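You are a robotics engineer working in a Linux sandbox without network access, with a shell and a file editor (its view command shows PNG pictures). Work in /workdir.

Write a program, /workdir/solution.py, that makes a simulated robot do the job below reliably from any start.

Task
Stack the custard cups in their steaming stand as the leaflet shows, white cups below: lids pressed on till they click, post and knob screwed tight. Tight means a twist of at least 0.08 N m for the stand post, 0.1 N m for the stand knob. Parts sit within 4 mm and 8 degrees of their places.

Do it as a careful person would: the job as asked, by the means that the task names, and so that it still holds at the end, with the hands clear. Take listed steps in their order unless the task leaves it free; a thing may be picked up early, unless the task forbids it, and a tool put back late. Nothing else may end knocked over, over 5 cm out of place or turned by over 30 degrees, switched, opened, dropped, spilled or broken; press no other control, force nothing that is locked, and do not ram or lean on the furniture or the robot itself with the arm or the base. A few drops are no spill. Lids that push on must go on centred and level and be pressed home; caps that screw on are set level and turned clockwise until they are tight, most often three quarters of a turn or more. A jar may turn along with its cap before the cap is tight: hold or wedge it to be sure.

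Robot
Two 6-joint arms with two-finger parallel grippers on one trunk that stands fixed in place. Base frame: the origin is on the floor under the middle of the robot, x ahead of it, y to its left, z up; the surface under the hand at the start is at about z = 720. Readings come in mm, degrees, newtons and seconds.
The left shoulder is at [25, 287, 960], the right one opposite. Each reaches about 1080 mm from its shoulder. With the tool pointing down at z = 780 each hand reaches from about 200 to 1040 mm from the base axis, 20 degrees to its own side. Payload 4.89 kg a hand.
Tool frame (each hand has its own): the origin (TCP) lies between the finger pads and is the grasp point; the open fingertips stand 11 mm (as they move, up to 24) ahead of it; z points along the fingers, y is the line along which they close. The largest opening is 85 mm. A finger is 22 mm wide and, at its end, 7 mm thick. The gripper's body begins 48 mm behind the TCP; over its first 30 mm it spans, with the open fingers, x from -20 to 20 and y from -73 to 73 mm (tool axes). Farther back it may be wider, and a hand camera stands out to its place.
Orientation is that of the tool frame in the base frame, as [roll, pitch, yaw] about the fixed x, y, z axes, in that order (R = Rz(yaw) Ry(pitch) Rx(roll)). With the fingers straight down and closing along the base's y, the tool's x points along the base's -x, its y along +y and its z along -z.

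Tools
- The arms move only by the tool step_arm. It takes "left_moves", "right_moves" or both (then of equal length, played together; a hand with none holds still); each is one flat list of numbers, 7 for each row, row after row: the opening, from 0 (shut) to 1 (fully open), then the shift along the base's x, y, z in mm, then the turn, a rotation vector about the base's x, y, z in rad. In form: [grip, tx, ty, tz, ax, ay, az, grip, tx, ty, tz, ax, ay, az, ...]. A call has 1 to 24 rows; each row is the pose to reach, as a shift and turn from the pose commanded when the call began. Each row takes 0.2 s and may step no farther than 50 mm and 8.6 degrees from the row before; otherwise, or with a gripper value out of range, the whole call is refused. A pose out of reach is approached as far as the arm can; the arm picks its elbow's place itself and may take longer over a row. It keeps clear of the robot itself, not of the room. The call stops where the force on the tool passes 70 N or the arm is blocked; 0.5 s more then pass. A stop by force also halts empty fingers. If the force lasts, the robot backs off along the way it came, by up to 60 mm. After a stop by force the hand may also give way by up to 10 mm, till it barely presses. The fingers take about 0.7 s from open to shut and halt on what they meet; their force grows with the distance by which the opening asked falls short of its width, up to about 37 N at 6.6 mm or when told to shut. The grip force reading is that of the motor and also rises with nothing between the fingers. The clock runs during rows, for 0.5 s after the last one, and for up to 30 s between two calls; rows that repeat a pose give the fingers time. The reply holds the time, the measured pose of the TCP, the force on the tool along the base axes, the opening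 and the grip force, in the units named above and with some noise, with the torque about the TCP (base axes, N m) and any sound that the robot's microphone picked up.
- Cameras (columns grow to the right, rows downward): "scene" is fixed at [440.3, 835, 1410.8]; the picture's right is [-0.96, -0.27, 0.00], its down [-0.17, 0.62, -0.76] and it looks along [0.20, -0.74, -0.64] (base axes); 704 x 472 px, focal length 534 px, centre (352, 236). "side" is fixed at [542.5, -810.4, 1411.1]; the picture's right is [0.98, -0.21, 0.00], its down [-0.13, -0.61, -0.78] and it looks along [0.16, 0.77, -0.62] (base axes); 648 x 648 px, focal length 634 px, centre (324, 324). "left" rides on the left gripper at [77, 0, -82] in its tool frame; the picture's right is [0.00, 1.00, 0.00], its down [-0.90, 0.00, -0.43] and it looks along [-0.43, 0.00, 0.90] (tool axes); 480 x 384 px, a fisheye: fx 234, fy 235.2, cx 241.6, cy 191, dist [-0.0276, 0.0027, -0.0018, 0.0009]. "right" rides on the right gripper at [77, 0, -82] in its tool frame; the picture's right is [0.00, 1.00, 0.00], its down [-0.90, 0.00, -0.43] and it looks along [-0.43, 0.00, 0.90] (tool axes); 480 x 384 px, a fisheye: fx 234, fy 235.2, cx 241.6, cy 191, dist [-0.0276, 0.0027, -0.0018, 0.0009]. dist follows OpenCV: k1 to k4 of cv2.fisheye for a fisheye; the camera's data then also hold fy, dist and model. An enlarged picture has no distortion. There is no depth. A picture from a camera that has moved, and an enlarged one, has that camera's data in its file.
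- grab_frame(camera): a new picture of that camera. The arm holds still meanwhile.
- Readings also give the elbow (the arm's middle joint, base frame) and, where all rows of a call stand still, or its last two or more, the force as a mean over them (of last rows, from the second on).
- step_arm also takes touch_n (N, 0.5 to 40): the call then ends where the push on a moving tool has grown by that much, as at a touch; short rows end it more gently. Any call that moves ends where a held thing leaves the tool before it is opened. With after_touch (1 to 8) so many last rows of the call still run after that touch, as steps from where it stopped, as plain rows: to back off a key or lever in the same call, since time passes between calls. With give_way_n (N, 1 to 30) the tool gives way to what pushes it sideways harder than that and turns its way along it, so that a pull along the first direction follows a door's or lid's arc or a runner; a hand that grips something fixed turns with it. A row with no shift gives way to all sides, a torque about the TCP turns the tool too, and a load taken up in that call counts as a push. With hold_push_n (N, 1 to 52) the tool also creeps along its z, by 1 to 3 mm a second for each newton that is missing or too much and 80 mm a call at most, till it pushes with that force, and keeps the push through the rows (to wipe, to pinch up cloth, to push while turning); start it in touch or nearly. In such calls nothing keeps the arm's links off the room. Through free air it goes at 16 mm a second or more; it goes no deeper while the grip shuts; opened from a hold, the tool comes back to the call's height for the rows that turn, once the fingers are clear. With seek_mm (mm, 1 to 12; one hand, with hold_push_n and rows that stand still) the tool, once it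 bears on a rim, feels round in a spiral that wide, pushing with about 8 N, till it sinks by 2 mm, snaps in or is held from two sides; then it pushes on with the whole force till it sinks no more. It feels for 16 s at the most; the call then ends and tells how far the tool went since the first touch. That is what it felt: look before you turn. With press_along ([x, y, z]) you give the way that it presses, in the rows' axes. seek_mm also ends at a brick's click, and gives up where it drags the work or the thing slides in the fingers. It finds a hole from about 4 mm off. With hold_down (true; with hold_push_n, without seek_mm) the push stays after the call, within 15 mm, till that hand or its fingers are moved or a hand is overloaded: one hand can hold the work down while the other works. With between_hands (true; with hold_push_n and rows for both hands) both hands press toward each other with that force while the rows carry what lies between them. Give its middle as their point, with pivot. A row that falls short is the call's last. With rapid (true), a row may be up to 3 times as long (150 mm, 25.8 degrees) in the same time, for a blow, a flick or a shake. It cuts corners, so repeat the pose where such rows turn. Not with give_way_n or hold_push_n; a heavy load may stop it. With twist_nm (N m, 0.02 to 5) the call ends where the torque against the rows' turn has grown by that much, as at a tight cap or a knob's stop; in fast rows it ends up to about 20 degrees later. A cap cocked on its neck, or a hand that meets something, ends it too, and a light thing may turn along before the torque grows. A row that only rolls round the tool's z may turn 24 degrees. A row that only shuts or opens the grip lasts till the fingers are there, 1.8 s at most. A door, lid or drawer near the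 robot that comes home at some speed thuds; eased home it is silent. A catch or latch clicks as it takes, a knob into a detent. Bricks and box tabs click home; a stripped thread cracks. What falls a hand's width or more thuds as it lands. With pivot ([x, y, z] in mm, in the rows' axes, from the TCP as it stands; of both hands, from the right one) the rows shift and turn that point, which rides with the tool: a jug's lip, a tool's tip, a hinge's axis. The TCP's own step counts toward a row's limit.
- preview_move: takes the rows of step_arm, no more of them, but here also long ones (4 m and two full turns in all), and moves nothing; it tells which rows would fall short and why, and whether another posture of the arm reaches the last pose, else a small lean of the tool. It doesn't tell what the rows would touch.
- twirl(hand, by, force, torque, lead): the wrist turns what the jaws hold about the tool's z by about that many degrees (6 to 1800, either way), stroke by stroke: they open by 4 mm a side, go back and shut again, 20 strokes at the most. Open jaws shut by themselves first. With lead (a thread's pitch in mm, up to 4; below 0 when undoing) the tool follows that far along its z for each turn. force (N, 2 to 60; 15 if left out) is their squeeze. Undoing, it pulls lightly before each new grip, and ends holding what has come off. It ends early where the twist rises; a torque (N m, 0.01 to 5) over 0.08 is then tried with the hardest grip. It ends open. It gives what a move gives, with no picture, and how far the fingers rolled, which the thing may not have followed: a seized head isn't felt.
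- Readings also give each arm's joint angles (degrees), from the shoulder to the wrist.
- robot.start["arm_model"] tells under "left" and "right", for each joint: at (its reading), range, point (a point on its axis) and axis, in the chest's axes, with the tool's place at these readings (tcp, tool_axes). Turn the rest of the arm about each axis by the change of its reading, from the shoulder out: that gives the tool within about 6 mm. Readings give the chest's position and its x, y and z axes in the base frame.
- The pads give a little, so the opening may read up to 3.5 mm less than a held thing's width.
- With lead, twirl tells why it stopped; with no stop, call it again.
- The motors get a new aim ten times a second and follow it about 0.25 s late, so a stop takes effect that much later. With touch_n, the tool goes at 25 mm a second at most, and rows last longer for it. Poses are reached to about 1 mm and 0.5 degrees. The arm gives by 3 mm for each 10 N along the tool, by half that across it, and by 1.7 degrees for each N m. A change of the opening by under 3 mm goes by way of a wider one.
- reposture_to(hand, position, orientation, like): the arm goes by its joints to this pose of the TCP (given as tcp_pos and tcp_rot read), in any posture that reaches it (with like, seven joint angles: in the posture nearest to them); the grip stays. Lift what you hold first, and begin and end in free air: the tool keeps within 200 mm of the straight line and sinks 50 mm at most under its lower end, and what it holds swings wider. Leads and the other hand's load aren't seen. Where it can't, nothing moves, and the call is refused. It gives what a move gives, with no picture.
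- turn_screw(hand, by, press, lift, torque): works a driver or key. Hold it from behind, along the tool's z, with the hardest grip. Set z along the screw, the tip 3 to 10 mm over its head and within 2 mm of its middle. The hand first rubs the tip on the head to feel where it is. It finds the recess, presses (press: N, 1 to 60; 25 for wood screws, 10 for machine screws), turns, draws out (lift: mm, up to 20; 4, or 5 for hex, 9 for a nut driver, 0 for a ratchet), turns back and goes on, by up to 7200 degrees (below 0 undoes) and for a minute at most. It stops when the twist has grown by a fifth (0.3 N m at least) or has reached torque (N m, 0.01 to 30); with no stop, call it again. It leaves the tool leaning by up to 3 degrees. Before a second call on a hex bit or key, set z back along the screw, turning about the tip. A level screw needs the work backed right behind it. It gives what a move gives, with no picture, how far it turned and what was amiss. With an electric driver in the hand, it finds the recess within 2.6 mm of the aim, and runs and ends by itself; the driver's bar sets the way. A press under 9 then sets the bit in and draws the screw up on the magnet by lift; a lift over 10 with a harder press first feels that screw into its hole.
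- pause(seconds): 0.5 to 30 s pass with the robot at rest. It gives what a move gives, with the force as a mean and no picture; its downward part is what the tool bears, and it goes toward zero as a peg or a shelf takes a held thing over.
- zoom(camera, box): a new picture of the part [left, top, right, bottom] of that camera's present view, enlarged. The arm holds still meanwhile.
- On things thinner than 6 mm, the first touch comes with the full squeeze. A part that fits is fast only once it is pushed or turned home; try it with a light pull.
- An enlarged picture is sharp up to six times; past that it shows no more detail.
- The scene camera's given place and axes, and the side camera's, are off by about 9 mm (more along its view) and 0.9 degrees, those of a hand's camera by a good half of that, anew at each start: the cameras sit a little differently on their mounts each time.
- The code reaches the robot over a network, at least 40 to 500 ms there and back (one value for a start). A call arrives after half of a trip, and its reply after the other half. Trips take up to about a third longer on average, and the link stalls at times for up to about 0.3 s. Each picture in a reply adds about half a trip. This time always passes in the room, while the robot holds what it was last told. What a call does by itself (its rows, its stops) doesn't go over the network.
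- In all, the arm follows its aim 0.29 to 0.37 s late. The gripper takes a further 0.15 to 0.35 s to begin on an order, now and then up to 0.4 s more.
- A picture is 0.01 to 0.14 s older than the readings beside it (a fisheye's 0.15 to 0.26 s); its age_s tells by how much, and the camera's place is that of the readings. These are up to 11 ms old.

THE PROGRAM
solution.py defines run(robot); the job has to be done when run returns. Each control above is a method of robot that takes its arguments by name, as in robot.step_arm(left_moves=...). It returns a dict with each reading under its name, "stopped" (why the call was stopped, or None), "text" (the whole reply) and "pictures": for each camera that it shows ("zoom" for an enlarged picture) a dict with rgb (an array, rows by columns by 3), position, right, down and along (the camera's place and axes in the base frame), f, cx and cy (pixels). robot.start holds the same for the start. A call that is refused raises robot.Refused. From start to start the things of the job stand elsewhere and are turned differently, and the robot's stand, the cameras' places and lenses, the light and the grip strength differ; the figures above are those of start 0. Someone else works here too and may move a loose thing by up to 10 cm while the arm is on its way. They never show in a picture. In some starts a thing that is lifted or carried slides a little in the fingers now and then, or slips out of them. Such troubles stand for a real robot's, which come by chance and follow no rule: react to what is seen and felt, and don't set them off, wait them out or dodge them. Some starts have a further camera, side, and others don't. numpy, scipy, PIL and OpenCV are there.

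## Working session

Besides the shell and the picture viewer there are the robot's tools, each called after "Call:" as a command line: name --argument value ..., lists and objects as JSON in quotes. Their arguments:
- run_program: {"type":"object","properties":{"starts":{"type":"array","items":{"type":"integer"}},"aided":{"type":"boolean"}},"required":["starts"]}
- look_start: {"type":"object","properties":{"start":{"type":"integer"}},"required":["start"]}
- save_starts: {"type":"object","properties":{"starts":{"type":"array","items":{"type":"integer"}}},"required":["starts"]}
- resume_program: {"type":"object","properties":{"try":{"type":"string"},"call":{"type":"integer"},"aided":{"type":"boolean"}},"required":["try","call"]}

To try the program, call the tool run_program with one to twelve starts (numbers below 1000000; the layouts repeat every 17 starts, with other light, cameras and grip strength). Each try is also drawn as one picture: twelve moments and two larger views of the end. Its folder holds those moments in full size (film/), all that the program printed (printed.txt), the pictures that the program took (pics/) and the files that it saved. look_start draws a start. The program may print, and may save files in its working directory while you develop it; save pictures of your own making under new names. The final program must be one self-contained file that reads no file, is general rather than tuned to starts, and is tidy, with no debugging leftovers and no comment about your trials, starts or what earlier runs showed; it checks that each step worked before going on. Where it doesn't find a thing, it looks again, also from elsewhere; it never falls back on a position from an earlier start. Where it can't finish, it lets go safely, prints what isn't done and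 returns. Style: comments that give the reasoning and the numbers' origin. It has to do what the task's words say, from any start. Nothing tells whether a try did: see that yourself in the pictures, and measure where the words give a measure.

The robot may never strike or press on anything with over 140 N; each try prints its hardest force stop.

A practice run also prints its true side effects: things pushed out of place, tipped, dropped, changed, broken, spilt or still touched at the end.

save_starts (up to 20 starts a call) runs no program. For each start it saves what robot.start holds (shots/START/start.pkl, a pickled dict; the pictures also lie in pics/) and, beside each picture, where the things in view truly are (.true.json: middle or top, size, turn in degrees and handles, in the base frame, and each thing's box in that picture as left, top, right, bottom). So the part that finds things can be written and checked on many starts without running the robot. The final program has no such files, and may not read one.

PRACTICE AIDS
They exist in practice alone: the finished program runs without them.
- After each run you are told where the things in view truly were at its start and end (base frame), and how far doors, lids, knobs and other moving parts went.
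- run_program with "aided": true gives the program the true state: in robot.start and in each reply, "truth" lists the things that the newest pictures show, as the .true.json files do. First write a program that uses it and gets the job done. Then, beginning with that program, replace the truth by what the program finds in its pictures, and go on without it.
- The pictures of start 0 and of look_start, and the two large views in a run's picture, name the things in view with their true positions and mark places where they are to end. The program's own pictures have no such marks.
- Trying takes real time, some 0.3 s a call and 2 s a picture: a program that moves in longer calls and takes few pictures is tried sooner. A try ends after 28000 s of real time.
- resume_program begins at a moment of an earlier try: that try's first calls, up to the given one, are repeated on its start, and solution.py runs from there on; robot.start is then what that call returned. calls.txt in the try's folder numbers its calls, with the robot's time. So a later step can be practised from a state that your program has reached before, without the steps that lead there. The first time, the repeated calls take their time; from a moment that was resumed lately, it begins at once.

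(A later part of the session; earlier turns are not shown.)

View /tmp/m.jpg

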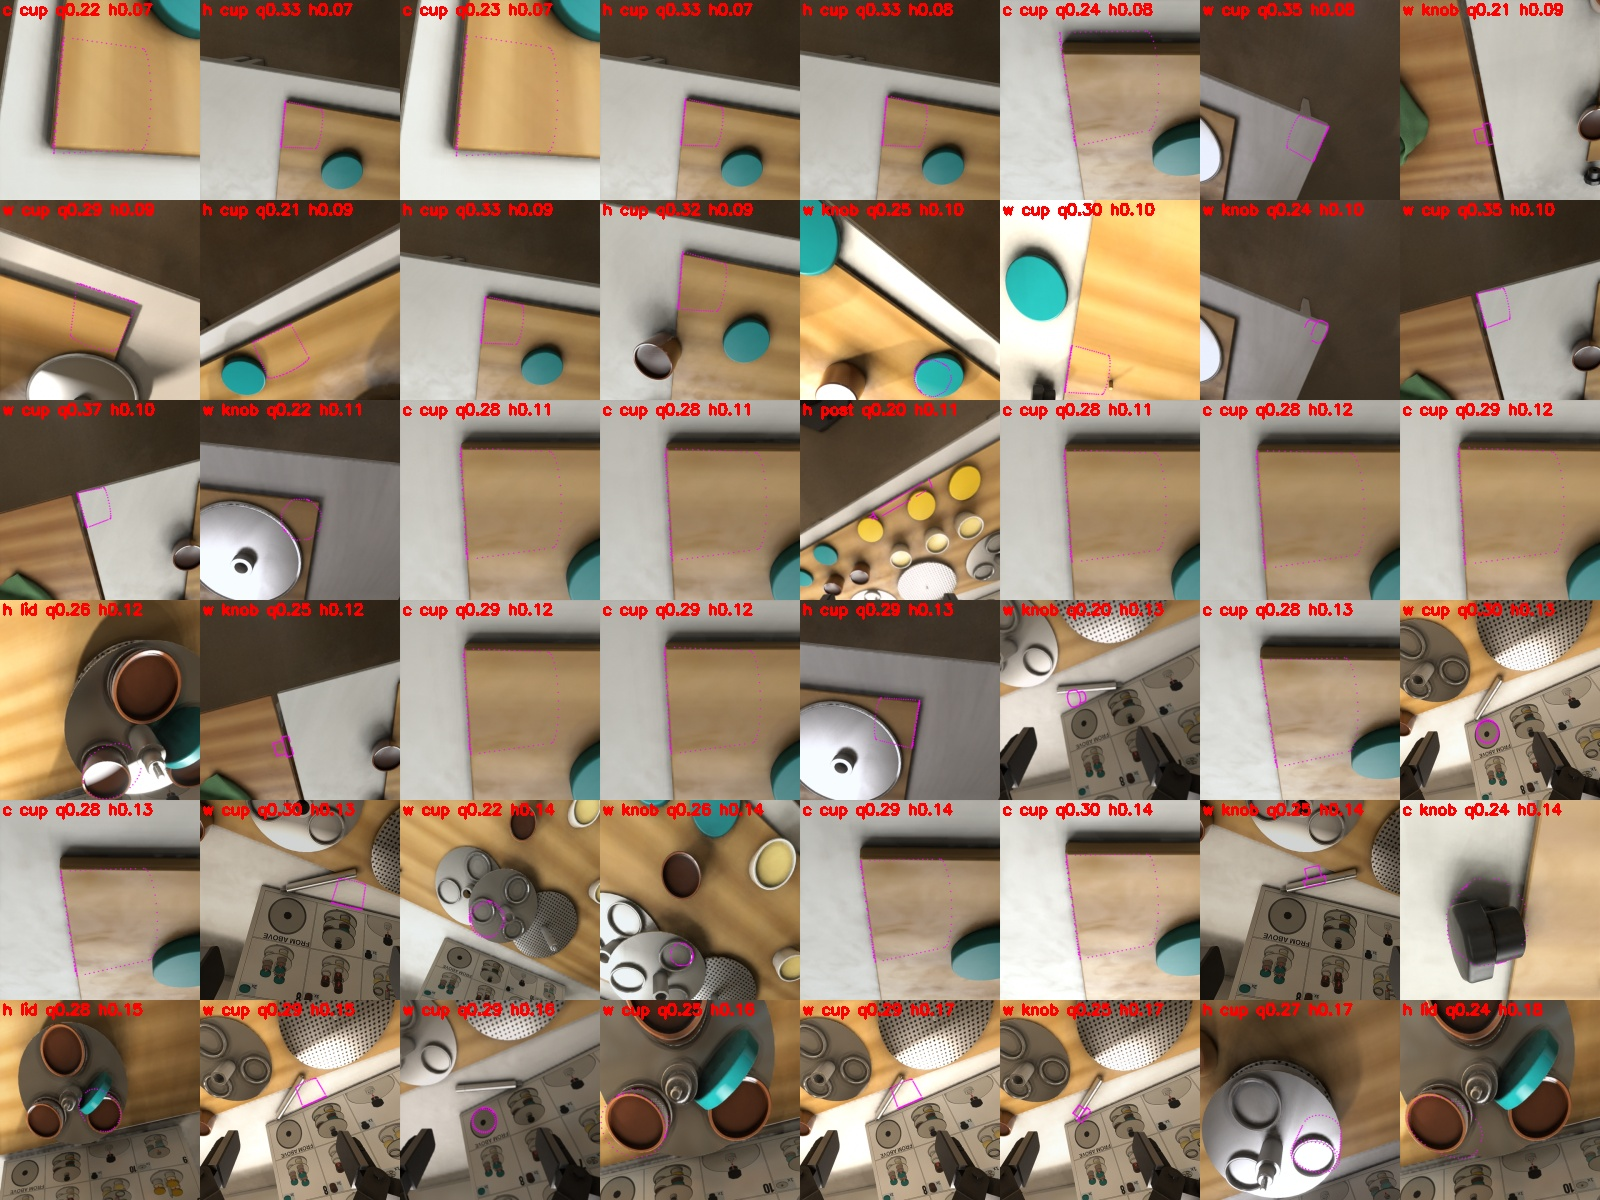

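```bash
cd /workdir; ls; wc -l src/*.py; cat dev/build.sh; ls runs | tail -20
```

```text
dev
pics
runs
shots
solution.py
src
start0
  217 src/a_base.py
  201 src/b_arm.py
  115 src/c_view.py
  152 src/d_fit.py
  268 src/e_find.py
  211 src/f_plan.py
  555 src/g_job.py
 1719 total
#!/bin/bash
cd /workdir; cat src/[a-z]_*.py "$@" > solution.py; python -m pyflakes solution.py 2>/dev/null; python -c "import ast;ast.parse(open('solution.py').read())"; wc -l solution.py
014_start37
014_start38
014_start40
014_start44
014_start45
014_start47
014_start49
014_start53
014_start58
015_start34
015_start37
015_start38
015_start40
015_start44
015_start48
015_start53
016_start1
016_start12
016_start17
016_start5
```

```bash
cd /workdir; cat src/a_base.py src/b_arm.py
```

```text
"""Stack six custard cups in their steaming stand, in the order of the leaflet.

Every part is round, so each is described by a few circles and walls, and is
located by laying that outline over the edges in the hand cameras' pictures.
A part is looked at before it is taken and again in the fingers before it is
set down; each step is then checked by touch, sound or a further picture.

Lengths are in mm, angles in degrees, forces in N and torques in N m.  Poses
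are 4 x 4 matrices in the base frame unless they say otherwise.
"""
import math
from contextlib import suppress
from dataclasses import dataclass
from functools import cached_property
from itertools import islice, product

import cv2
import numpy as np
from scipy.ndimage import gaussian_filter1d, maximum_filter, maximum_filter1d, minimum_filter
from scipy.optimize import least_squares
from scipy.signal import fftconvolve
from scipy.spatial.transform import Rotation

TABLE = 720.0       # height of the table, as the task gives it
BOARD = TABLE + 8   # top of the wooden board on which most parts are laid out


class Setback(Exception):
    """A step went wrong in a way that a fresh look and a new attempt may cure."""


# ------------------------------------------------------------------ geometry

X, Y, Z = np.eye(3)
DOWN = np.diag([-1.0, 1.0, -1.0])   # fingers down, camera on the robot's side


def turn(axis, degrees):
    return Rotation.from_rotvec(np.multiply.outer(np.radians(degrees), axis)).as_matrix()


def pose(position=(0, 0, 0), rotation=np.eye(3)):
    result = np.zeros(np.shape(rotation)[:-2] + (4, 4))
    result[..., :3, :3], result[..., :3, 3], result[..., 3, 3] = rotation, position, 1
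    return result


def shifted(frame, shift):
    result = frame.copy()
    result[..., :3, 3] += shift
    return result


def apply(frame, points):
    return points @ np.swapaxes(frame[..., :3, :3], -1, -2) + frame[..., None, :3, 3]


inverse = np.linalg.inv


def unit(vectors):
    return vectors / np.maximum(np.linalg.norm(vectors, axis=-1, keepdims=True), 1e-9)


def wrap(degrees, period=360):
    return (degrees + period / 2) % period - period / 2


def bearing(vector):
    return np.degrees(np.arctan2(vector[..., 1], vector[..., 0]))


def tilt(frame):
    return math.degrees(math.acos(np.clip(frame[2, 2], -1, 1)))


def apart(a, b):
    """Level distance between the origins of two poses."""
    return math.dist(a[:2, 3], b[:2, 3])


def circle(radius, count):
    angles = np.linspace(0, 2 * np.pi, count, endpoint=False)
    return radius * np.c_[np.cos(angles), np.sin(angles), np.zeros(count)]


# --------------------------------------------------------------------- parts

@dataclass
class Grasp:
    """A way to hold a part."""
    width: float    # of the part between the pads
    height: float   # of that place on the part
    bite: float     # how far the fingertips reach past it
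    lean: float     # angle between the tool and the part's axis


def grasps(width, height, bite, leans):
    """Grasps of one place, leaning toward and away from the camera's side."""
    return [Grasp(width, height, bite, lean)
            for lean in sorted({*leans, *(-lean for lean in leans)}, key=abs)]


@dataclass
class Shape:
    """A part in its own frame: the origin under its middle, z up its axis.

    The sizes are measured on the parts, from calibrated close-ups.
    """
    solids: list        # cones (x, y, z0, r0, z1, r1) that fill and hide space
    rims: list          # circles (x, y, z, r) that show as edges
    grasps: list        # the usual one first; those that lean over 60 degrees turn it over
    walls: tuple = ()   # cones whose sides show as edges
    backs: tuple = ()   # rounded rims (x, y, z, r, rounding), sharp only in silhouette
    flutes: float = 0   # share by which eight flutes make its widest radius swing

    @property
    def height(self):
        return max(solid[4] for solid in self.solids)

    @property
    def radius(self):
        return max(solid[5] for solid in self.solids)

    @cached_property
    def hull(self):
        """Points round its solids and all over their undersides, too close for the post to pass."""
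        rings = []
        for x, y, z0, r0, z1, r1 in self.solids:
            rings += [*np.linspace((x, y, z0, r0), (x, y, z1, r1), 3),
                      *((x, y, z0, r) for r in np.arange(r0 - 14, 0, -14))]
        return np.vstack([circle(r, 8 + int(r / 2)) + (x, y, z) for x, y, z, r in rings])

    def spokes(self, radius, count):
        """Points round one of its circles, as shares of that circle's radius."""
        spokes = circle(1, count)
        if radius >= self.radius:
            spokes *= 1 + self.flutes * np.cos(8 * np.radians(bearing(spokes)))[:, None]
        return spokes


PLATE = 4.0                 # thickness of a tier's plate
SEATS = circle(53.0, 3)     # middles of a tier's three rings
ROD, SPIGOT = (0, 0, 0, 8, 128, 8), (0, 0, 129, 3, 143, 3)
TUBE = (0, 0, PLATE, 13, 56, 13)
BOWL = (0, 0, 0, 23, 41, 26.2)
NECK = (0, 0, 0, 12, 18, 12)

SHAPES = {
    "foot": Shape(solids=[(0, 0, 10, 88, 14, 88), (0, 0, 14, 3, 28, 3)],
                  rims=[(0, 0, 14, 88)], walls=((0, 0, 17, 3, 28, 3),),
                  grasps=grasps(6, 24, 5, (0, 10, 20))),
    "post": Shape(solids=[ROD, SPIGOT], walls=(ROD, SPIGOT),
                  rims=[(0, 0, 0, 8), (0, 0, 128.2, 7.9), (0, 0, 143, 1.9)],
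                  grasps=grasps(16, 108, 14, (0, 10, 20, 30, 40, 50)) + grasps(16, 70, 6, (90,))),
    "tier": Shape(solids=[(0, 0, 0, 85, 3.5, 85), TUBE], walls=(TUBE,),
                  rims=[(0, 0, 3.5, 85), (0, 0, 56, 12.9), (0, 0, 56, 8.7)]
                  + [(x, y, 11.6, r) for x, y, _ in SEATS for r in (24.6, 27.5)],
                  grasps=grasps(26, 44, 11, (0, 15, 30, 35, 40))),
    "cup": Shape(solids=[BOWL], walls=(BOWL,),
                 rims=[(0, 0, 0, 23), (0, 0, 41.5, 26.2), (0, 0, 42, 23.6)],
                 grasps=grasps(52, 35, 11, (0, 5, 10, 20, 30, 45)) + grasps(50, 21, 8, (90, 135))),
    "lid": Shape(solids=[(0, 0, 0, 30, 10.4, 30)],
                 rims=[(0, 0, 0, 30)], backs=((0, 0, 11.3, 29.6, 0),),
                 grasps=grasps(60, 6, 4, (0, 5, 10, 15, 20))),
    "cover": Shape(solids=[(0, 0, 0, 82.5, 2.7, 82.5), (0, 0, 3, 14.9, 18, 14.9)],
                   rims=[(0, 0, 3.2, 78), (0, 0, 5.2, 81), (0, 0, 2.7, 83),
                         (0, 0, 18, 14.9), (0, 0, 18, 8.7)],
                   grasps=grasps(30, 12, 6, (0, 10, 20, 30))),
    "knob": Shape(solids=[NECK, (0, 0, 18, 17.5, 28.8, 17.5)], flutes=0.025,
                  rims=[(0, 0, 0, 12), (0, 0, 18, 17.95)], backs=((0, 0, 29.8, 17.95, 2.4),),
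                  walls=(NECK, (0, 0, 18, 17.95, 27.4, 17.95)),
                  grasps=grasps(36, 24, 8, (0, 10, 20, 30, 45, 60, 90, 110, 135))),
}


@dataclass(eq=False)
class Part:
    kind: str
    pose: np.ndarray
    finish: str = ""
    quality: float = 0.0    # how well its outline matched the last pictures

    @property
    def shape(self):
        return SHAPES[self.kind]

    @property
    def name(self):
        return f"{self.finish} {self.kind}".strip()

    @property
    def middle(self):
        return self.pose[:3, 3] + self.pose[:3, 2] * self.shape.height / 2

    @property
    def hull(self):
        return apply(self.pose, self.shape.hull)

    @property
    def bottom(self):
        return self.hull[:, 2].min()

    def columns(self):
        """Upright cylinders (x, y, radius, top) that cover it and all below it."""
        solids = self.shape.solids
        if self.kind == "tier":
            solids = solids + [(x, y, 0, 27.5, 12.5, 27.5) for x, y, _ in SEATS]
        slope = math.hypot(*self.pose[:2, 2])
        result = []
        for x, y, z0, r0, z1, r1 in solids:
            count = 1 + int((z1 - z0) * slope / 5)
            for share in np.linspace(1, 0, count):
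                radius = r0 + (r1 - r0) * share
                p = self.pose @ (x, y, z0 + (z1 - z0) * share, 1)
                result.append((p[0], p[1], radius, p[2] + radius * slope))
        return result


# ---------------------------------------------------------------------- arms

WIDEST = 85.0
REACH_MARGIN = 8     # the arm model is good to about 6 mm
LONGEST_ROW = 48     # step_arm allows 50 mm
ROLL_LIMIT = 165     # the last joint ends at 175 degrees either way
# Where the hand camera is meant to sit in the tool frame; its axes are the columns.
MOUNT = pose((77, 0, -82), np.array([[0, 1, 0], [-0.9023, 0, -0.4311], [-0.4311, 0, 0.9023]]).T)


def tip_depth(opening):
    """How far the fingertips stand ahead of the TCP: they swing on 57 mm links."""
    return 24.2 - 57 + math.sqrt(57 ** 2 - (opening / 2 - 5.5) ** 2)


def pointing(position, yaw=0, lean=0):
    """A tool pose with the fingers down, leaning away from the camera's side."""
    return pose(position, turn(Z, yaw) @ turn(Y, -lean) @ DOWN)


def hand_boxes(opening):
    """The hand as boxes (low corner, high corner) in the tool frame, measured on it."""
    half, tip = opening / 2, tip_depth(opening)
    finger = [((-11, half, tip - 6), (11, half + 7.5, tip)),
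              ((-11, half, tip - 38), (11, half + 13, tip - 6)),
              ((-17, half + 1, tip - 56), (17, half + 32, tip - 38)),
              ((-19, half / 2 + 6, -92), (19, 63 + opening / 7, tip - 56))]
    mirrored = [((a[0], -b[1], a[2]), (b[0], -a[1], b[2])) for a, b in finger]
    return np.array(finger + mirrored + [
        ((-19, -42, -98), (19, 42, -48)),       # palm
        ((-38, -22, -200), (38, 22, -98)),      # round body, as two crossed boxes
        ((-22, -38, -200), (22, 38, -98)),
        ((-55, -17, -118), (-31, 17, -82)),     # box opposite the camera
        ((38, -6, -125), (64, 6, -100)),        # camera bracket
        ((64, -14, -113), (98, 14, -80))])      # camera


def hand_points(opening):
    """Points on the hand's boxes, close enough that the post cannot pass between."""
    clouds = []
    for low, high in hand_boxes(opening):
        axes = [np.linspace(a, b, 2 + int((b - a) / step))
                for a, b, step in zip(low, high, (11, 11, 22))]
        grid = np.stack(np.meshgrid(*axes), -1).reshape(-1, 3)
        clouds.append(grid[((grid == low) | (grid == high)).any(1)])
    return np.vstack(clouds)


class Arm:
    """One arm with its hand, its camera and what it holds."""

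    def __init__(self, robot, side):
        self.robot, self.side = robot, side
        self.lens = robot.start["pictures"][side]
        self.mount, self.calibrated = MOUNT, False
        self.load = None        # the part in the fingers
        self.grasp = None       # how that is held
        self.hold = None        # its pose in the tool frame
        self.source = None      # the tool pose at which it was taken
        self.clicked = False    # whether a lid was heard to snap on since this was last reset
        self.read(robot.start)
        self.grip = min(self.opening, WIDEST)

        model = robot.start["arm_model"][side]
        points = np.array(model["point"]) + robot.start["chest position"]
        across = np.array(model["axis"][1])

        def link(a, b):
            return np.linalg.norm(np.cross(b - a, across))

        self.base = points[0]
        self.home = np.array([500, math.copysign(560, self.base[1]), 1080])     # out of the way
        self.length = link(points[1], points[3]) + link(points[3], points[4])
        self.offset = (points[5] - points[0]) @ across
        self.wrist = abs((points[6] - points[5]) @ model["axis"][5])
        self.hand = abs((np.subtract(model["tcp"], model["point"][5])) @ model["axis"][6])

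    def read(self, reply):
        angles = Rotation.from_euler("xyz", reply[f"{self.side}_tcp_rot"], degrees=True)
        self.pose = self.aim = pose(reply[f"{self.side}_tcp_pos"], angles.as_matrix())
        self.opening = reply[f"{self.side}_opening"]
        self.force = np.array(reply.get(f"{self.side}_mean force", reply[f"{self.side}_ft_force"]))
        self.clicked |= "snap" in str(reply.get("heard"))
        if self.load:
            self.load.pose = self.pose @ self.hold
            # The pads give by up to 3.5 mm; fingers that are closer still hold nothing.
            if self.opening < self.grasp.width - 5.5 or "left the tool" in str(reply["stopped"]):
                lost, self.load = self.load, None
                raise Setback(f"the {lost.name} slipped out of the fingers")
        return reply["stopped"]

    def cloud(self):
        """Points on the hand and its load, in the tool frame."""
        load = [apply(self.hold, self.load.shape.hull)] if self.load else []
        return np.vstack([hand_points(self.grip), *load])

    def posture(self, poses):
        """For tool poses: spare reach, the last joint's angle, the wrist joints' places."""
        z = poses[..., :3, 2]
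        centre = poses[..., :3, 3] - self.hand * z
        out = centre - self.base
        distance = np.maximum(np.hypot(out[..., 0], out[..., 1]), abs(self.offset) + 1)
        azimuth = np.arctan2(out[..., 1], out[..., 0]) - np.arcsin(self.offset / distance)
        across = np.stack([-np.sin(azimuth), np.cos(azimuth), 0 * azimuth], -1)
        forward = unit(np.cross(z, across))
        inner = centre - self.wrist * forward
        outer = inner - self.offset * across
        spare = self.length - np.linalg.norm(outer - self.base, axis=-1)
        # Stay well off the wrist's singularity, off the arm's own base, where the elbow
        # folds up, and off the other arm, which is this one's mirror image when at home.
        other = np.minimum(*(np.linalg.norm((centre - spot * (1, -1, 1))[..., :2], axis=-1)
                             for spot in (self.base, self.home)))
        sound = ((abs((z * across).sum(-1)) < 0.85) & (distance > 285)
                 & (spare < self.length - 160) & (other > 300))
        roll = np.degrees(np.arctan2(-(poses[..., :3, 1] * forward).sum(-1),
                                     -(poses[..., :3, 0] * forward).sum(-1)))
        return np.where(sound, spare, -1000), roll, np.stack([centre, inner, outer], -2)

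    def reaches(self, poses, margin=REACH_MARGIN):
        spare, roll, _ = self.posture(poses)
        return (spare > margin) & (abs(roll) < ROLL_LIMIT)

    def drawn_in(self, goal, margin=REACH_MARGIN):
        """The pose, shifted toward or from the arm's base as little as it takes to reach it."""
        inward = unit((self.base - goal[:3, 3]) * (1, 1, 0))
        steps = np.outer(np.arange(0, 400, 4), (1, -1)).reshape(-1, 1)
        poses = pose(goal[:3, 3] + steps * inward, np.tile(goal[:3, :3], (len(steps), 1, 1)))
        return poses[np.argmax(self.posture(poses)[0] > margin)]

    def between(self, start, goal, shares):
        """Poses on the way; the hand swivels the way round that its last joint allows."""
        swivel = wrap(bearing(goal[:3, 1]) - bearing(start[:3, 1]))
        roll = self.posture(goal)[1] - self.posture(start)[1]
        swivel += 360 * round((roll - swivel) / 360)
        rest = Rotation.from_matrix(turn(Z, -swivel) @ goal[:3, :3] @ start[:3, :3].T).as_rotvec()
        leaning = Rotation.from_rotvec(np.outer(shares, rest)).as_matrix()
        return pose(start[:3, 3] + np.outer(shares, goal[:3, 3] - start[:3, 3]),
                    turn(Z, swivel * shares) @ leaning @ start[:3, :3])

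    def rows(self, start, goal, stride):
        """One pose for each row of step_arm, eased in and out."""
        trial = self.between(start, goal, np.linspace(0, 1, 9))[:, :3, :3]
        turns = Rotation.from_matrix(trial[1:] @ trial[:-1].transpose(0, 2, 1))
        angle = 8 * math.degrees(turns.magnitude().max())
        # A row may turn by 8.6 degrees.
        count = math.ceil(max(math.dist(start[:3, 3], goal[:3, 3]) / stride, angle / 8, 1))
        shares = np.arange(1, count + 1) / count
        if count > 1:
            shares = np.r_[0.35 / count, shares[:-1], 1 - 0.3 / count, 1]
        return list(self.between(start, goal, shares))

    def move(self, *waypoints, opening=None, stride=LONGEST_ROW + 1, rest=1, **options):
        """Go through the waypoints; tells why the move was stopped, if it was."""
        if opening is not None:
            self.grip = np.clip(opening, 0, WIDEST)
        way = [self.aim, *(waypoints or [self.aim])]
        rows = [row for start, goal in zip(way, way[1:]) for row in self.rows(start, goal, stride)]
        rows += rows[-1:] * rest
        # 21 rows of 8 degrees keep a call's rotation vectors under half a turn.
        for batch in np.array_split(np.array(rows), math.ceil(len(rows) / 21)):
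            turns = Rotation.from_matrix(batch[:, :3, :3] @ self.aim[:3, :3].T).as_rotvec()
            table = np.c_[np.full(len(batch), self.grip / WIDEST),
                          batch[:, :3, 3] - self.aim[:3, 3], turns]
            stopped = self.read(self.robot.step_arm(
                **{f"{self.side}_moves": table.ravel().tolist()}, **options))
            if stopped:
                return stopped
            # Rows count from the commanded pose, which is not reported.  The joints stick
            # and slip by about 1 mm round it, and a press leaves it up to 30 mm lower.
            miss = (self.pose - batch[-1])[:3, 3]
            if "hold_push_n" not in options:
                if np.linalg.norm(miss * (1, 1, 0.2)) > 8:
                    return "it fell short of its goal"
                if np.linalg.norm(miss) < 3:
                    self.aim = shifted(self.pose, -0.7 * miss)
        return None

    def go(self, *waypoints, **options):
        """A move that nothing should stop."""
        stopped = self.move(*waypoints, **options)
        if stopped:
            raise Setback(f"the {self.side} arm was stopped: {stopped}")

    def picture(self, box):
        reply = self.robot.zoom(camera=self.side, box=[int(edge) for edge in box])
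        return View(reply["pictures"]["zoom"], self)

    def look(self, parts, margin):
        """An enlarged picture of the hand camera that takes in the parts and a margin."""
        points = np.vstack([part.hull for part in parts])
        points = (points[:, None] + circle(margin, 4)).reshape(-1, 3)
        pixels = project(self.lens, apply(inverse(self.pose @ self.mount), points))
        size = np.array(self.lens["rgb"].shape[1::-1])
        # A box under a sixth of the picture's width would show no more detail.
        least = size[0] / 6
        low, high = pixels.min(0).clip(0, size), pixels.max(0).clip(0, size)
        middle = ((low + high) / 2).clip(least / 2, size - least / 2)
        return self.picture([*np.minimum(low, middle - least / 2),
                             *np.maximum(high, middle + least / 2)])
```

```bash
cd /workdir; cat src/c_view.py src/d_fit.py src/e_find.py
```

```text
# ------------------------------------------------------------------ pictures

def project(lens, points):
    """Pixels of points given in the camera's frame."""
    x, y, z = np.moveaxis(points, -1, 0)
    if lens.get("model") == "fisheye":
        radius = np.maximum(np.hypot(x, y), 1e-9)
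        angle = np.arctan2(radius, z)
        scale = angle * np.polyval([*lens["dist"][::-1], 1], angle ** 2) / radius
    else:
        scale = 1 / np.maximum(z, 1e-3)
    return np.stack([lens["cx"] + lens["f"] * x * scale,
                     lens["cy"] + lens.get("fy", lens["f"]) * y * scale], -1)


def sample(image, pixels, beyond=cv2.BORDER_REPLICATE):
    pixels = np.clip(pixels, -10, 5000).astype(np.float32)
    return cv2.remap(image, pixels, None, cv2.INTER_LINEAR, borderMode=beyond)


class View:
    """A picture with the pose it was taken from."""

    def __init__(self, picture, arm=None):
        self.lens, self.arm = picture, arm
        if arm:
            self.tool, self.opening = arm.pose, arm.opening

    @cached_property
    def rgb(self):
        return self.lens["rgb"].astype(np.float32) / 255

    @cached_property
    def lab(self):
        """Colour counts for more than lightness here, in which shadows and gleams differ."""
        return cv2.cvtColor(self.rgb, cv2.COLOR_RGB2Lab) * np.float32([1, 1.5, 1.5])

    @cached_property
    def edges(self):
        """Cosine and sine of twice each edge's normal, with a strength of up to 1.

        They are blurred by about a third of a degree, which forgives a rough guess.
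        """
        size = self.lens["f"] / 300
        image = self.blurred(max(0.7, 0.6 * size))
        across, down = (cv2.Sobel(image, -1, *order, scale=size / 8) for order in ((1, 0), (0, 1)))
        doubled = np.dstack([(across ** 2 - down ** 2).sum(2), 2 * (across * down).sum(2)])
        doubled /= np.linalg.norm(doubled, axis=2, keepdims=True) + 6
        return cv2.GaussianBlur(doubled, (0, 0), 1.3 * size)

    @property
    def pose(self):
        if self.arm:
            return self.tool @ self.arm.mount
        axes = [self.lens[name] for name in ("right", "down", "along")]
        return pose(self.lens["position"], np.transpose(axes))

    def blurred(self, sigma):
        return cv2.GaussianBlur(self.lab, (0, 0), sigma)

    @property
    def eye(self):
        return self.pose[:3, 3]

    def pixels(self, points):
        camera = self.pose
        return project(self.lens, (points - camera[:3, 3]) @ camera[:3, :3])

    def frames(self, part):
        return self.shows(part.middle[None])[0]

    def shows(self, points, parts=()):
        """Which points are in the picture and hidden by neither the hand nor a part."""
        pixels, size = self.pixels(points), self.lens["rgb"].shape[1::-1]
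        shown = ((pixels > 2) & (pixels < np.subtract(size, 3))).all(1)
        if self.arm:
            ends = apply(inverse(self.tool), points)
            eye = self.arm.mount[:3, 3]
            for low, high in hand_boxes(self.opening)[:9]:
                with np.errstate(divide="ignore", invalid="ignore"):
                    a, b = (low - 1 - eye) / (ends - eye), (high + 1 - eye) / (ends - eye)
                enter, leave = np.minimum(a, b).max(-1), np.maximum(a, b).min(-1)
                shown &= (enter > leave) | (enter > 1) | (leave < 0)
        return shown & self.unhidden(points, parts)

    def unhidden(self, points, parts):
        shown = np.ones(len(points), bool)
        sights = unit(points - self.eye)
        for part in parts:
            toward = part.middle - self.eye
            size = math.hypot(part.shape.radius, part.shape.height / 2)
            if (sights @ toward).max() ** 2 < toward @ toward - size ** 2:
                continue    # no line of sight comes near it
            back = inverse(part.pose)
            ends = apply(back, points)
            rays = apply(back, self.eye[None]) - ends
            rise = np.where(abs(rays[:, 2]) < 1e-6, 1e-6, rays[:, 2])
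            for x, y, z0, r0, z1, r1 in part.shape.solids:
                # A ray is deepest in a cone where it passes the axis, or at an end face.
                a, b = (z0 + 0.1 - ends[:, 2]) / rise, (z1 - 0.1 - ends[:, 2]) / rise
                first, last = np.maximum(np.minimum(a, b), 0), np.minimum(np.maximum(a, b), 1)
                offset = ends[:, :2] - (x, y)
                nearest = -(offset * rays[:, :2]).sum(1) / ((rays[:, :2] ** 2).sum(1) + 1e-9)
                for share in (first, last, np.clip(nearest, first, last)):
                    radius = r0 + (r1 - r0) * (ends[:, 2] + share * rise - z0) / (z1 - z0)
                    gap = np.linalg.norm(offset + share[:, None] * rays[:, :2], axis=1) - radius
                    shown &= (first > last) | (gap > -0.15)
        return shown

    def hsv(self, points):
        """Median hue (degrees), saturation and value at these points."""
        colour = np.median(sample(self.rgb, self.pixels(points)[None])[0], axis=0)
        return cv2.cvtColor(colour[None, None], cv2.COLOR_RGB2HSV)[0, 0]


# ---------------------------------------------------------- fitting outlines

def outline(part, eye):
    """Points on the edges that the part may show from there, and the edges' directions."""
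    shape, eye = part.shape, apply(inverse(part.pose), eye[None])[0]
    points, tangents = [], []
    for x, y, z, radius, *rounding in (*shape.rims, *shape.backs):
        ring = shape.spokes(radius, 14 + int(radius * (2 if shape.flutes else 1))) * radius
        ahead = unit(np.roll(ring, -1, 0) - np.roll(ring, 1, 0))
        ring += (x, y, z)
        if rounding:    # the line of sight grazes it where it is square to its surface
            out = np.cross(ahead, Z)
            sight = unit(np.c_[((eye - ring) * out).sum(1), eye[2] - ring[:, 2]])
            grazed = sight.prod(1) < 0
            ring += rounding * (out * (abs(sight[:, 1:]) - 1) + Z * (abs(sight[:, :1]) - 1))
            ring, ahead = ring[grazed], ahead[grazed]
        points.append(ring)
        tangents.append(ahead)
    for x, y, z0, r0, z1, r1 in shape.walls:
        spokes, toward = shape.spokes(r0, 120), (x, y, 0) - eye
        radius = r0 + (r1 - r0) * (eye[2] - z0) / (z1 - z0)     # of the cone, level with the eye
        if math.hypot(*toward[:2]) > 1.05 * abs(radius):
            aside = wrap(bearing(toward + radius * spokes) - bearing(toward))
            shares = np.linspace(0.1, 0.9, 4 + int((z1 - z0) / 4))
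            for spoke in spokes[[aside.argmin(), aside.argmax()]]:
                low, high = spoke * r0 + (x, y, z0), spoke * r1 + (x, y, z1)
                points.append(low + np.outer(shares, high - low))
                tangents.append(np.tile(unit(high - low), (len(shares), 1)))
    return apply(part.pose, np.vstack(points)), np.vstack(tangents) @ part.pose[:3, :3].T


def shown_outline(parts, view, others=()):
    points, tangents = map(np.vstack, zip(*(outline(part, view.eye) for part in parts)))
    shown = view.shows(points, {*parts, *others})
    return points[shown], tangents[shown]


HALF = 40           # samples of an edge profile to either side of the outline
MATCH = 0.22        # least match of an outline that counts as a sighting
SURE = 0.32         # a match that no wrong guess reaches
THOROUGH = (1, 0.35, 0.12)      # shares of the spread that the rounds of a fit search
FINE = (1, 0.3)                 # two rounds are enough when little is unknown


def edge_profiles(view, pixels, normals, step):
    """How edge-like the picture is along each normal, sampled every `step` pixels.

    The response saturates, so that a gleam weighs no more than a faint rim, and
    its local mean is taken off, so that texture earns nothing.
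    """
    blur, width = max(0.9, 0.8 * step), 1.5 * max(step, 1)
    along = pixels[:, None] + normals[:, None] * step * np.arange(-HALF - 1, HALF + 2)[:, None]
    beside = width * normals[:, None, ::-1] * (1, -1)
    image = view.blurred(blur)
    left, middle, right = (sample(image, along + side * beside) for side in (-1, 0, 1))
    mean = (left + middle + right) / 3
    slope = (np.linalg.norm(mean[:, 2:] - mean[:, :-2], axis=2) / (2 * step)
             - np.linalg.norm(right - left, axis=2)[:, 1:-1] / (4 * width)).clip(0) * blur
    response = slope / (slope + 2)
    return response - 0.7 * gaussian_filter1d(response, 4 * blur / step, axis=1)


def fit(parts, views, spread, frame=None, others=(), scales=THOROUGH):
    """Move the parts as one body to where their outline lies best on the pictures' edges.

    `spread` bounds the shifts along and turns about the axes of `frame`.  For small
    moves each outline point slides along its normal in proportion, so thousands of
    moves can be scored by look-up; that finds the true match among the many
    near-by edges.  Returns the match: about 0.4 if true, under 0.2 by chance.
    """
    random = np.random.default_rng(0)
    frame = pose(parts[0].middle) if frame is None else frame
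    spread, gone, quality = np.array(spread, float), np.zeros(6), 0.0

    def motion(change):
        rotation = Rotation.from_rotvec(np.radians(change[3:])).as_matrix()
        return frame @ pose(change[:3], rotation) @ inverse(frame)

    for scale in scales:
        slides, tables = [], []
        for view in views:
            points, tangents = shown_outline(parts, view, others)
            if len(points) < 12:
                continue
            pixels = view.pixels(points)
            normals = unit(view.pixels(points + 0.1 * tangents) - pixels)[:, ::-1] * (1, -1)
            slide = np.stack([((view.pixels(apply(motion(change), points)) - pixels) * normals)
                              .sum(1) for change in np.diag(spread * scale / 100)]) * 100
            step = max(0.5, 1.3 * np.percentile(np.linalg.norm(slide, axis=0), 90) / HALF)
            slides.append(slide / step)
            tables.append(edge_profiles(view, pixels, normals, step))
        if not slides:
            return 0.0
        slide, table = np.hstack(slides).astype(np.float32), np.vstack(tables)
        rows = np.arange(len(table), dtype=np.float32)
        moves = random.uniform(-1, 1, (1500, 6)) * (spread > 0)
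        moves[0] = 0
        for slack, noise in ((5, 0.15), (3, 0.08), (3, 0.04), (1, 0.02), (1, 0.01), (1, 0)):
            columns = moves.astype(np.float32) @ slide + HALF
            match = cv2.remap(maximum_filter1d(table, slack, axis=1), columns,
                              np.broadcast_to(rows, columns.shape), cv2.INTER_LINEAR).mean(1)
            # A slight pull to the start holds what the pictures leave open.
            order = np.argsort(0.01 * ((gone + scale * moves) ** 2).sum(1) - match)
            best, quality = moves[order[:20]], float(match[order[0]])
            scatter = noise * random.standard_normal((300, 6)) * (spread > 0)
            moves = np.vstack([best, np.repeat(best, 15, axis=0) + scatter])
        gone += scale * best[0]
        change = motion(best[0] * spread * scale)
        frame = shifted(frame, (change @ frame - frame)[:3, 3])
        for part in parts:
            part.pose = change @ part.pose
    for part in parts:
        part.quality = quality
    return quality


def hand_eye(views, lid):
    """Correct the camera's place on the hand from views of one lid; returns the misfit.

    Seen from several sides, the lid can stay in one spot only with the true mount.
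    """
    arm = views[0].arm
    for reach, lean in ((14, 12), (3, 2), (1.5, 0.5)):
        sightings = []
        for view in views:
            seen = Part("lid", lid.pose)
            if fit([seen], [view], (reach, reach, reach, lean, lean, 0)) < MATCH:
                return math.inf
            sightings.append((inverse(view.pose) @ (*seen.middle, 1))[:3])
        rays = unit(np.array(sightings))

        def mount(unknowns):
            twist = Rotation.from_rotvec(unknowns[3:6], degrees=True)
            return MOUNT @ pose(unknowns[:3], twist.as_matrix())

        def misfits(unknowns):
            cameras = np.array([view.tool for view in views]) @ mount(unknowns)
            errors = (inverse(cameras) @ (*unknowns[6:], 1))[:, :3] - sightings
            # Distance, judged by size, is five times less sure than direction.
            return errors - 0.8 * rays * (errors * rays).sum(1, keepdims=True)

        # The task puts the mount within about 5 mm and 0.5 degrees; a sighting is good to 0.12 mm.
        prior = 0.12 / np.repeat((5, 0.5), 3)
        result = least_squares(
            lambda unknowns: np.r_[misfits(unknowns).ravel(), prior * unknowns[:6]],
            np.r_[np.zeros(6), lid.middle], loss="soft_l1", f_scale=0.3).x
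        arm.mount, lid.pose = mount(result), shifted(lid.pose, result[6:] - lid.middle)
        # One view cannot tell which way a lid tilts, if it lies on the board's edge; all can.
        fit([lid], views, (1, 1, 1, 1.5 * lean, 1.5 * lean, 0))
    return np.linalg.norm(misfits(result), axis=1).max()


# ------------------------------------------------------------- finding parts

CELL = 2.0      # mm per cell of the table maps
CELLS = np.stack(np.meshgrid(np.arange(170, 1170, CELL), np.arange(-700, 836, CELL)), -1)
KIT = {"tier": ["", ""], "foot": ["pierced"], "cover": [""], "lid": ["yellow", "teal"] * 3,
       "cup": ["white", "brown"] * 3, "post": [""], "knob": [""]}
# Tilts at which a part may come to rest: on the board's 8 mm edge, on another part, on its
# side or upside down.
TILTS = {"foot": (), "tier": (7,), "cover": (9,), "lid": (14, 35), "cup": (16, 50, 86, 180),
         "post": (90,), "knob": (20, 45, 70, 96, 180)}
# How far a fit may tip a part, which bridges those tilts.
LEANS = {"foot": 1, "tier": 4, "cover": 6, "lid": 14, "cup": 16, "post": 4, "knob": 16}
# Turns to try for the parts that are not quite round: three rings, eight flutes.
TWISTS = {"tier": np.arange(-60, 60, 20), "knob": np.arange(-15, 30, 15)}


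def level_map(view, height, parts=()):
    """The picture laid out on a level plane, and where it shows that plane."""
    coarse = np.dstack([CELLS[::4, ::4] + 1.5 * CELL, np.full(CELLS[::4, ::4].shape[:2], height)])
    pixels = cv2.resize(view.pixels(coarse).astype(np.float32), None, fx=4, fy=4)
    shown = view.shows(coarse.reshape(-1, 3), parts).reshape(coarse.shape[:2])
    return sample(view.blurred(0.7), pixels), shown.repeat(4, 0).repeat(4, 1)


def edge_map(view, height):
    """Edges on a level plane as complex numbers: twice their angle, strength up to 1."""
    image, covered = level_map(view, height)
    across, down = cv2.Sobel(image, -1, 1, 0, scale=1 / 8), cv2.Sobel(image, -1, 0, 1, scale=1 / 8)
    channels = np.ones(3, np.float32)
    doubled = (across ** 2 - down ** 2) @ channels + 2j * ((across * down) @ channels)
    return doubled * (covered / (abs(doubled) + 4))


def ring_kernel(radius):
    reach = int(radius / CELL) + 3
    rows, columns = np.mgrid[-reach:reach + 1, -reach:reach + 1] * CELL
    weights = np.exp(-((np.hypot(rows, columns) - radius) / CELL) ** 2)
    return np.complex64(weights / weights.sum() * np.exp(-2j * np.arctan2(rows, columns)))


def likeness(view, kind):
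    """For each cell, how much it looks as if a part of this kind stood there."""
    shape = SHAPES[kind]
    if kind == "knob":      # it may lie any way round, but it is dark and has no colour
        light, red, yellow = np.moveaxis(level_map(view, BOARD + 18)[0], -1, 0)
        paleness = cv2.blur(np.log(light + np.hypot(red, yellow) + 10), (9, 9))
        around = [np.roll(paleness, step, (0, 1)) for step in np.int32(circle(32 / CELL, 8)[:, :2])]
        return np.sort(around, axis=0)[2] - paleness
    if kind == "post":      # its two sides run straight away from the camera
        across = unit(CELLS - view.eye[:2])[..., ::-1] * (-1, 1)
        heights = np.linspace(10, shape.height - 20, 6)
        edges = sum(edge_map(view, BOARD + z) for z in heights) / len(heights)
        sides = np.float32((edges * (across @ (1, -1j)) ** 2).real)
        return np.minimum(*(sample(sides, (CELLS + side * across - CELLS[0, 0]) / CELL)
                            for side in (-shape.radius, shape.radius)))
    rims = [rim for rim in shape.backs or shape.rims if rim[:2] == (0, 0)]
    return sum(fftconvolve(edge_map(view, BOARD + z), ring_kernel(radius), "same").real
               for _, _, z, radius, *_ in rims) / len(rims)


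def peaks(score):
    """The spots at which a map peaks, the highest first."""
    tops = (score == maximum_filter(score, 21)) & (score > 0.02)
    return CELLS[tops][np.argsort(-score[tops])]


def likely_spots(views, kind):
    """Spots on the table that look like this kind of part."""
    total, covers = 0, 0.5
    for view in views:
        covered = level_map(view, BOARD + SHAPES[kind].height / 2)[1]
        covered = minimum_filter(covered, 15, mode="constant")
        total += maximum_filter(likeness(view, kind), 3) * covered
        covers += covered
    return peaks(cv2.GaussianBlur(total / covers, (0, 0), 1))


def changed_spots(views, earlier, known, near):
    """Spots with edges that neither were there earlier nor belong to a known part.

    Those near the given place count for more.
    """
    total, covers = 0, 0.5
    for view, before in zip(views, earlier):
        covered = minimum_filter(level_map(view, BOARD, known)[1], 9, mode="constant")
        new, old = abs(edge_map(view, BOARD)), abs(edge_map(before, BOARD))
        total += (new - maximum_filter(old, 5)).clip(0) * covered
        covers += covered
    score = cv2.GaussianBlur(total / covers, (0, 0), 14 / CELL)
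    return peaks(score / (1 + np.linalg.norm(CELLS - near[:2], axis=2) / 300))


def locate(part, views, reach, others=(), scales=THOROUGH):
    """Fit a part that is within `reach` of where it is thought to be; returns the match."""
    others = [other for other in others if other is not part]
    lean, twists = LEANS[part.kind], TWISTS.get(part.kind, ())
    spin = 0.55 * (twists[1] - twists[0]) if len(twists) else 0
    spread = np.array([reach, reach, min(reach, 7), lean, lean, spin])

    def fitted(trial, spread, scales):
        frame = pose(trial.middle, trial.pose[:3, :3])
        return fit([trial], views, spread, frame, others, scales)

    if spin:
        trials = [Part(part.kind, part.pose @ pose(rotation=turn(Z, twist))) for twist in twists]
        part.pose = max(trials, key=lambda trial: fitted(trial, spread, FINE)).pose
        spread /= 2
    return fitted(part, spread, scales)


def resting(kind, spot, rotation):
    """A part that is turned this way and rests on the board with its middle over the spot."""
    part = Part(kind, pose(rotation=rotation))
    part.pose = shifted(part.pose, (*(spot[:2] - part.middle[:2]), BOARD - part.bottom))
    return part


def grid(reach):
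    """Level shifts out to this reach, close enough that a blurred edge cannot pass between."""
    steps = np.arange(-reach, reach + 1, 2 + reach / 100)
    return np.array([(x, y, 0) for x, y in product(steps, steps) if math.hypot(x, y) <= reach])


def matches(view, parts, shifts):
    """How well the parts' outline lies along the picture's edges after each of these shifts."""
    points, tangents = map(np.vstack, zip(*(outline(part, view.eye) for part in parts)))
    shown = view.unhidden(points, parts)
    points, tangents = points[shown], tangents[shown]
    along = 2 * np.radians(bearing(view.pixels(points + 0.1 * tangents) - view.pixels(points)))
    edges = sample(view.edges, view.pixels(points + shifts[:, None]), cv2.BORDER_CONSTANT)
    return -np.einsum("spc,pc->s", edges, np.c_[np.cos(along), np.sin(along)]) / len(points)


def seek(part, views, reach, others):
    """Find a part within `reach` of where it is thought to be, however it lies.

    Each way of resting is slid over the last picture, and the most promising ones are
    fitted to all the pictures.  Returns the best as a new part.
    """
    others, view = [other for other in others if other is not part], views[-1]
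    shifts = grid(reach)
    for x, y, radius, top in (column for other in others for column in other.columns()):
        over = np.linalg.norm((part.middle + shifts)[:, :2] - (x, y), axis=1) < radius + 5
        shifts[over, 2] = shifts[over, 2].clip(top - BOARD)     # it may have fallen on that
    shifts = np.vstack([shifts, shifts + Z * (TABLE - BOARD)])

    def placed(rotation):
        trial = resting(part.kind, part.middle, rotation)
        scores = matches(view, [trial], shifts)
        trial.pose, trial.quality = shifted(trial.pose, shifts[scores.argmax()]), scores.max()
        return trial

    def ranked(trials):
        return sorted(trials, key=lambda trial: -trial.quality)

    def refit(trials, reach, scales):
        for trial in trials:
            locate(trial, views, reach, others, scales)
            # A good match of a few points means little, and two parts cannot be in one place.
            shown = len(shown_outline([trial], view, others)[0]) / len(outline(trial, view.eye)[0])
            trial.quality *= min(1, shown / 0.4)
            trial.quality *= all(math.dist(trial.middle, other.middle) > 8 for other in others)
            if tilt(trial.pose) > 150:      # that is rare, and from above much like upright
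                trial.quality *= 0.85
        return ranked(trials)

    tips, twists = [np.eye(3)], turn(Z, TWISTS.get(part.kind, np.zeros(1)))
    for angle in TILTS[part.kind]:      # the long, thin post needs fine steps of heading
        tips += list(turn(circle(1, {90: 72, 180: 1}.get(angle, 12)), np.array(angle)))
    trials = ranked(ranked(map(placed, tip @ twists))[0] for tip in tips)
    trials = [Part(part.kind, part.pose), *trials[:2 + 2 * len(TILTS[part.kind])]]
    return refit(refit(trials, 7, FINE)[:3], 3, THOROUGH)[0]


def ground_part(part, views, others):
    """Use that a part which is nearly level, on the board or the table, is quite so."""
    others = [other for other in others if other is not part]
    level = min((BOARD, TABLE), key=lambda height: abs(part.pose[2, 3] - height))
    if tilt(part.pose) < 3 and abs(part.pose[2, 3] - level) < 3:
        part.pose = pose((*part.pose[:2, 3], level), turn(Z, bearing(part.pose[:3, 0])))
        fit([part], views, (3, 3, 0, 0, 0, 2 * (part.kind in TWISTS)), None, others, FINE)


def colour_of(part, views):
    """Hue, saturation and value of a lid's top or of the custard in a cup."""
    points = apply(part.pose, circle(10, 12) + (0, 0, min(part.shape.height, 35)))
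    return np.median([view.hsv(points) for view in views if view.frames(part)], axis=0)


def finish_of(part, views):
    """What the part's top looks like; a cup is told by its custard."""
    views = [view for view in views if view.frames(part)]
    if not views:
        return "unseen"
    if part.kind == "foot":     # its plate is pierced all over, so lightness jumps round a circle
        ring = apply(part.pose, circle(60, 300) + (0, 0, 14))
        jumps = [np.median(abs(np.diff(sample(view.lab, view.pixels(ring)[None])[0, :, 0])))
                 for view in views]
        return "pierced" if max(jumps) > 1 else "plain"
    if part.kind not in ("lid", "cup"):
        return ""
    hue, saturation, _ = colour_of(part, views)
    if 140 < hue < 220 and saturation > 0.3:
        return "teal"
    # Saturation: a gleam on chocolate is under 0.17, vanilla 0.2 to 0.55, a yellow lid over
    # 0.55.  Bright light blurs that last bound, so each kind has the benefit of the doubt.
    if 35 < hue < 75 and saturation > 0.17:
        return "yellow" if saturation > (0.47 if part.kind == "lid" else 0.62) else "white"
    return "brown"


def overlap(a, b):
    return apart(pose(a.middle), pose(b.middle)) < a.shape.radius + b.shape.radius - 10


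def leaflet_gap(points, foot):
    """Distance to the space kept free for the leaflet, which leans back behind the foot.

    It is 480 wide and 280 high, and starts where the board ends, 95 behind the foot's axis.
    """
    x, y, z = np.moveaxis(points - (*foot[:2], TABLE), -1, 0)
    return np.maximum.reduce([0.88 * (95 + 0.53 * z - x), abs(y) - 270, z - 290])


def vacant(trial, known):
    """Whether the trial stands clear of known parts and of the leaflet with its drawings."""
    return not any(overlap(trial, part)
                   or part.kind == "foot" and leaflet_gap(trial.middle, part.middle) < 0
                   for part in known)


def find_parts(views, known, kinds):
    """The parts of these kinds that wide pictures show standing, other than the known ones.

    The most telling shapes go first, since each part found rules out a place.
    """
    found = list(known)

    def wanted(trial):
        if not vacant(trial, found):
            return False
        trial.finish = finish_of(trial, views)
        return KIT[trial.kind].count(trial.finish) > sum(part.name == trial.name for part in found)

    def merit(trial):   # from afar a vanilla cup can pass for a pale yellow lid
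        return trial.quality + (colour_of(trial, views)[1] / 2 if trial.kind == "lid" else 0)

    for kind in kinds:
        missing = len(KIT[kind]) - sum(part.kind == kind for part in found)
        if not missing:
            continue
        trials = (Part(kind, pose((*spot, BOARD))) for spot in likely_spots(views, kind))
        trials = list(islice(filter(wanted, trials), missing + 3))
        # From afar the knob's outline tells less than its darkness, so it keeps that order.
        if kind != "knob":
            for trial in trials:
                # Until they are calibrated the hands' cameras disagree, so each fit uses one.
                showing = [view for view in views if view.frames(trial)]
                arm = min(showing, key=lambda view: apart(view.pose, trial.pose)).arm
                locate(trial, [view for view in showing if view.arm is arm], 8, found)
            trials = [trial for trial in trials if trial.quality > MATCH and wanted(trial)]
            trials.sort(key=merit, reverse=True)
        for trial in trials:
            if wanted(trial):
                found.append(trial)
    return found[len(known):]
```

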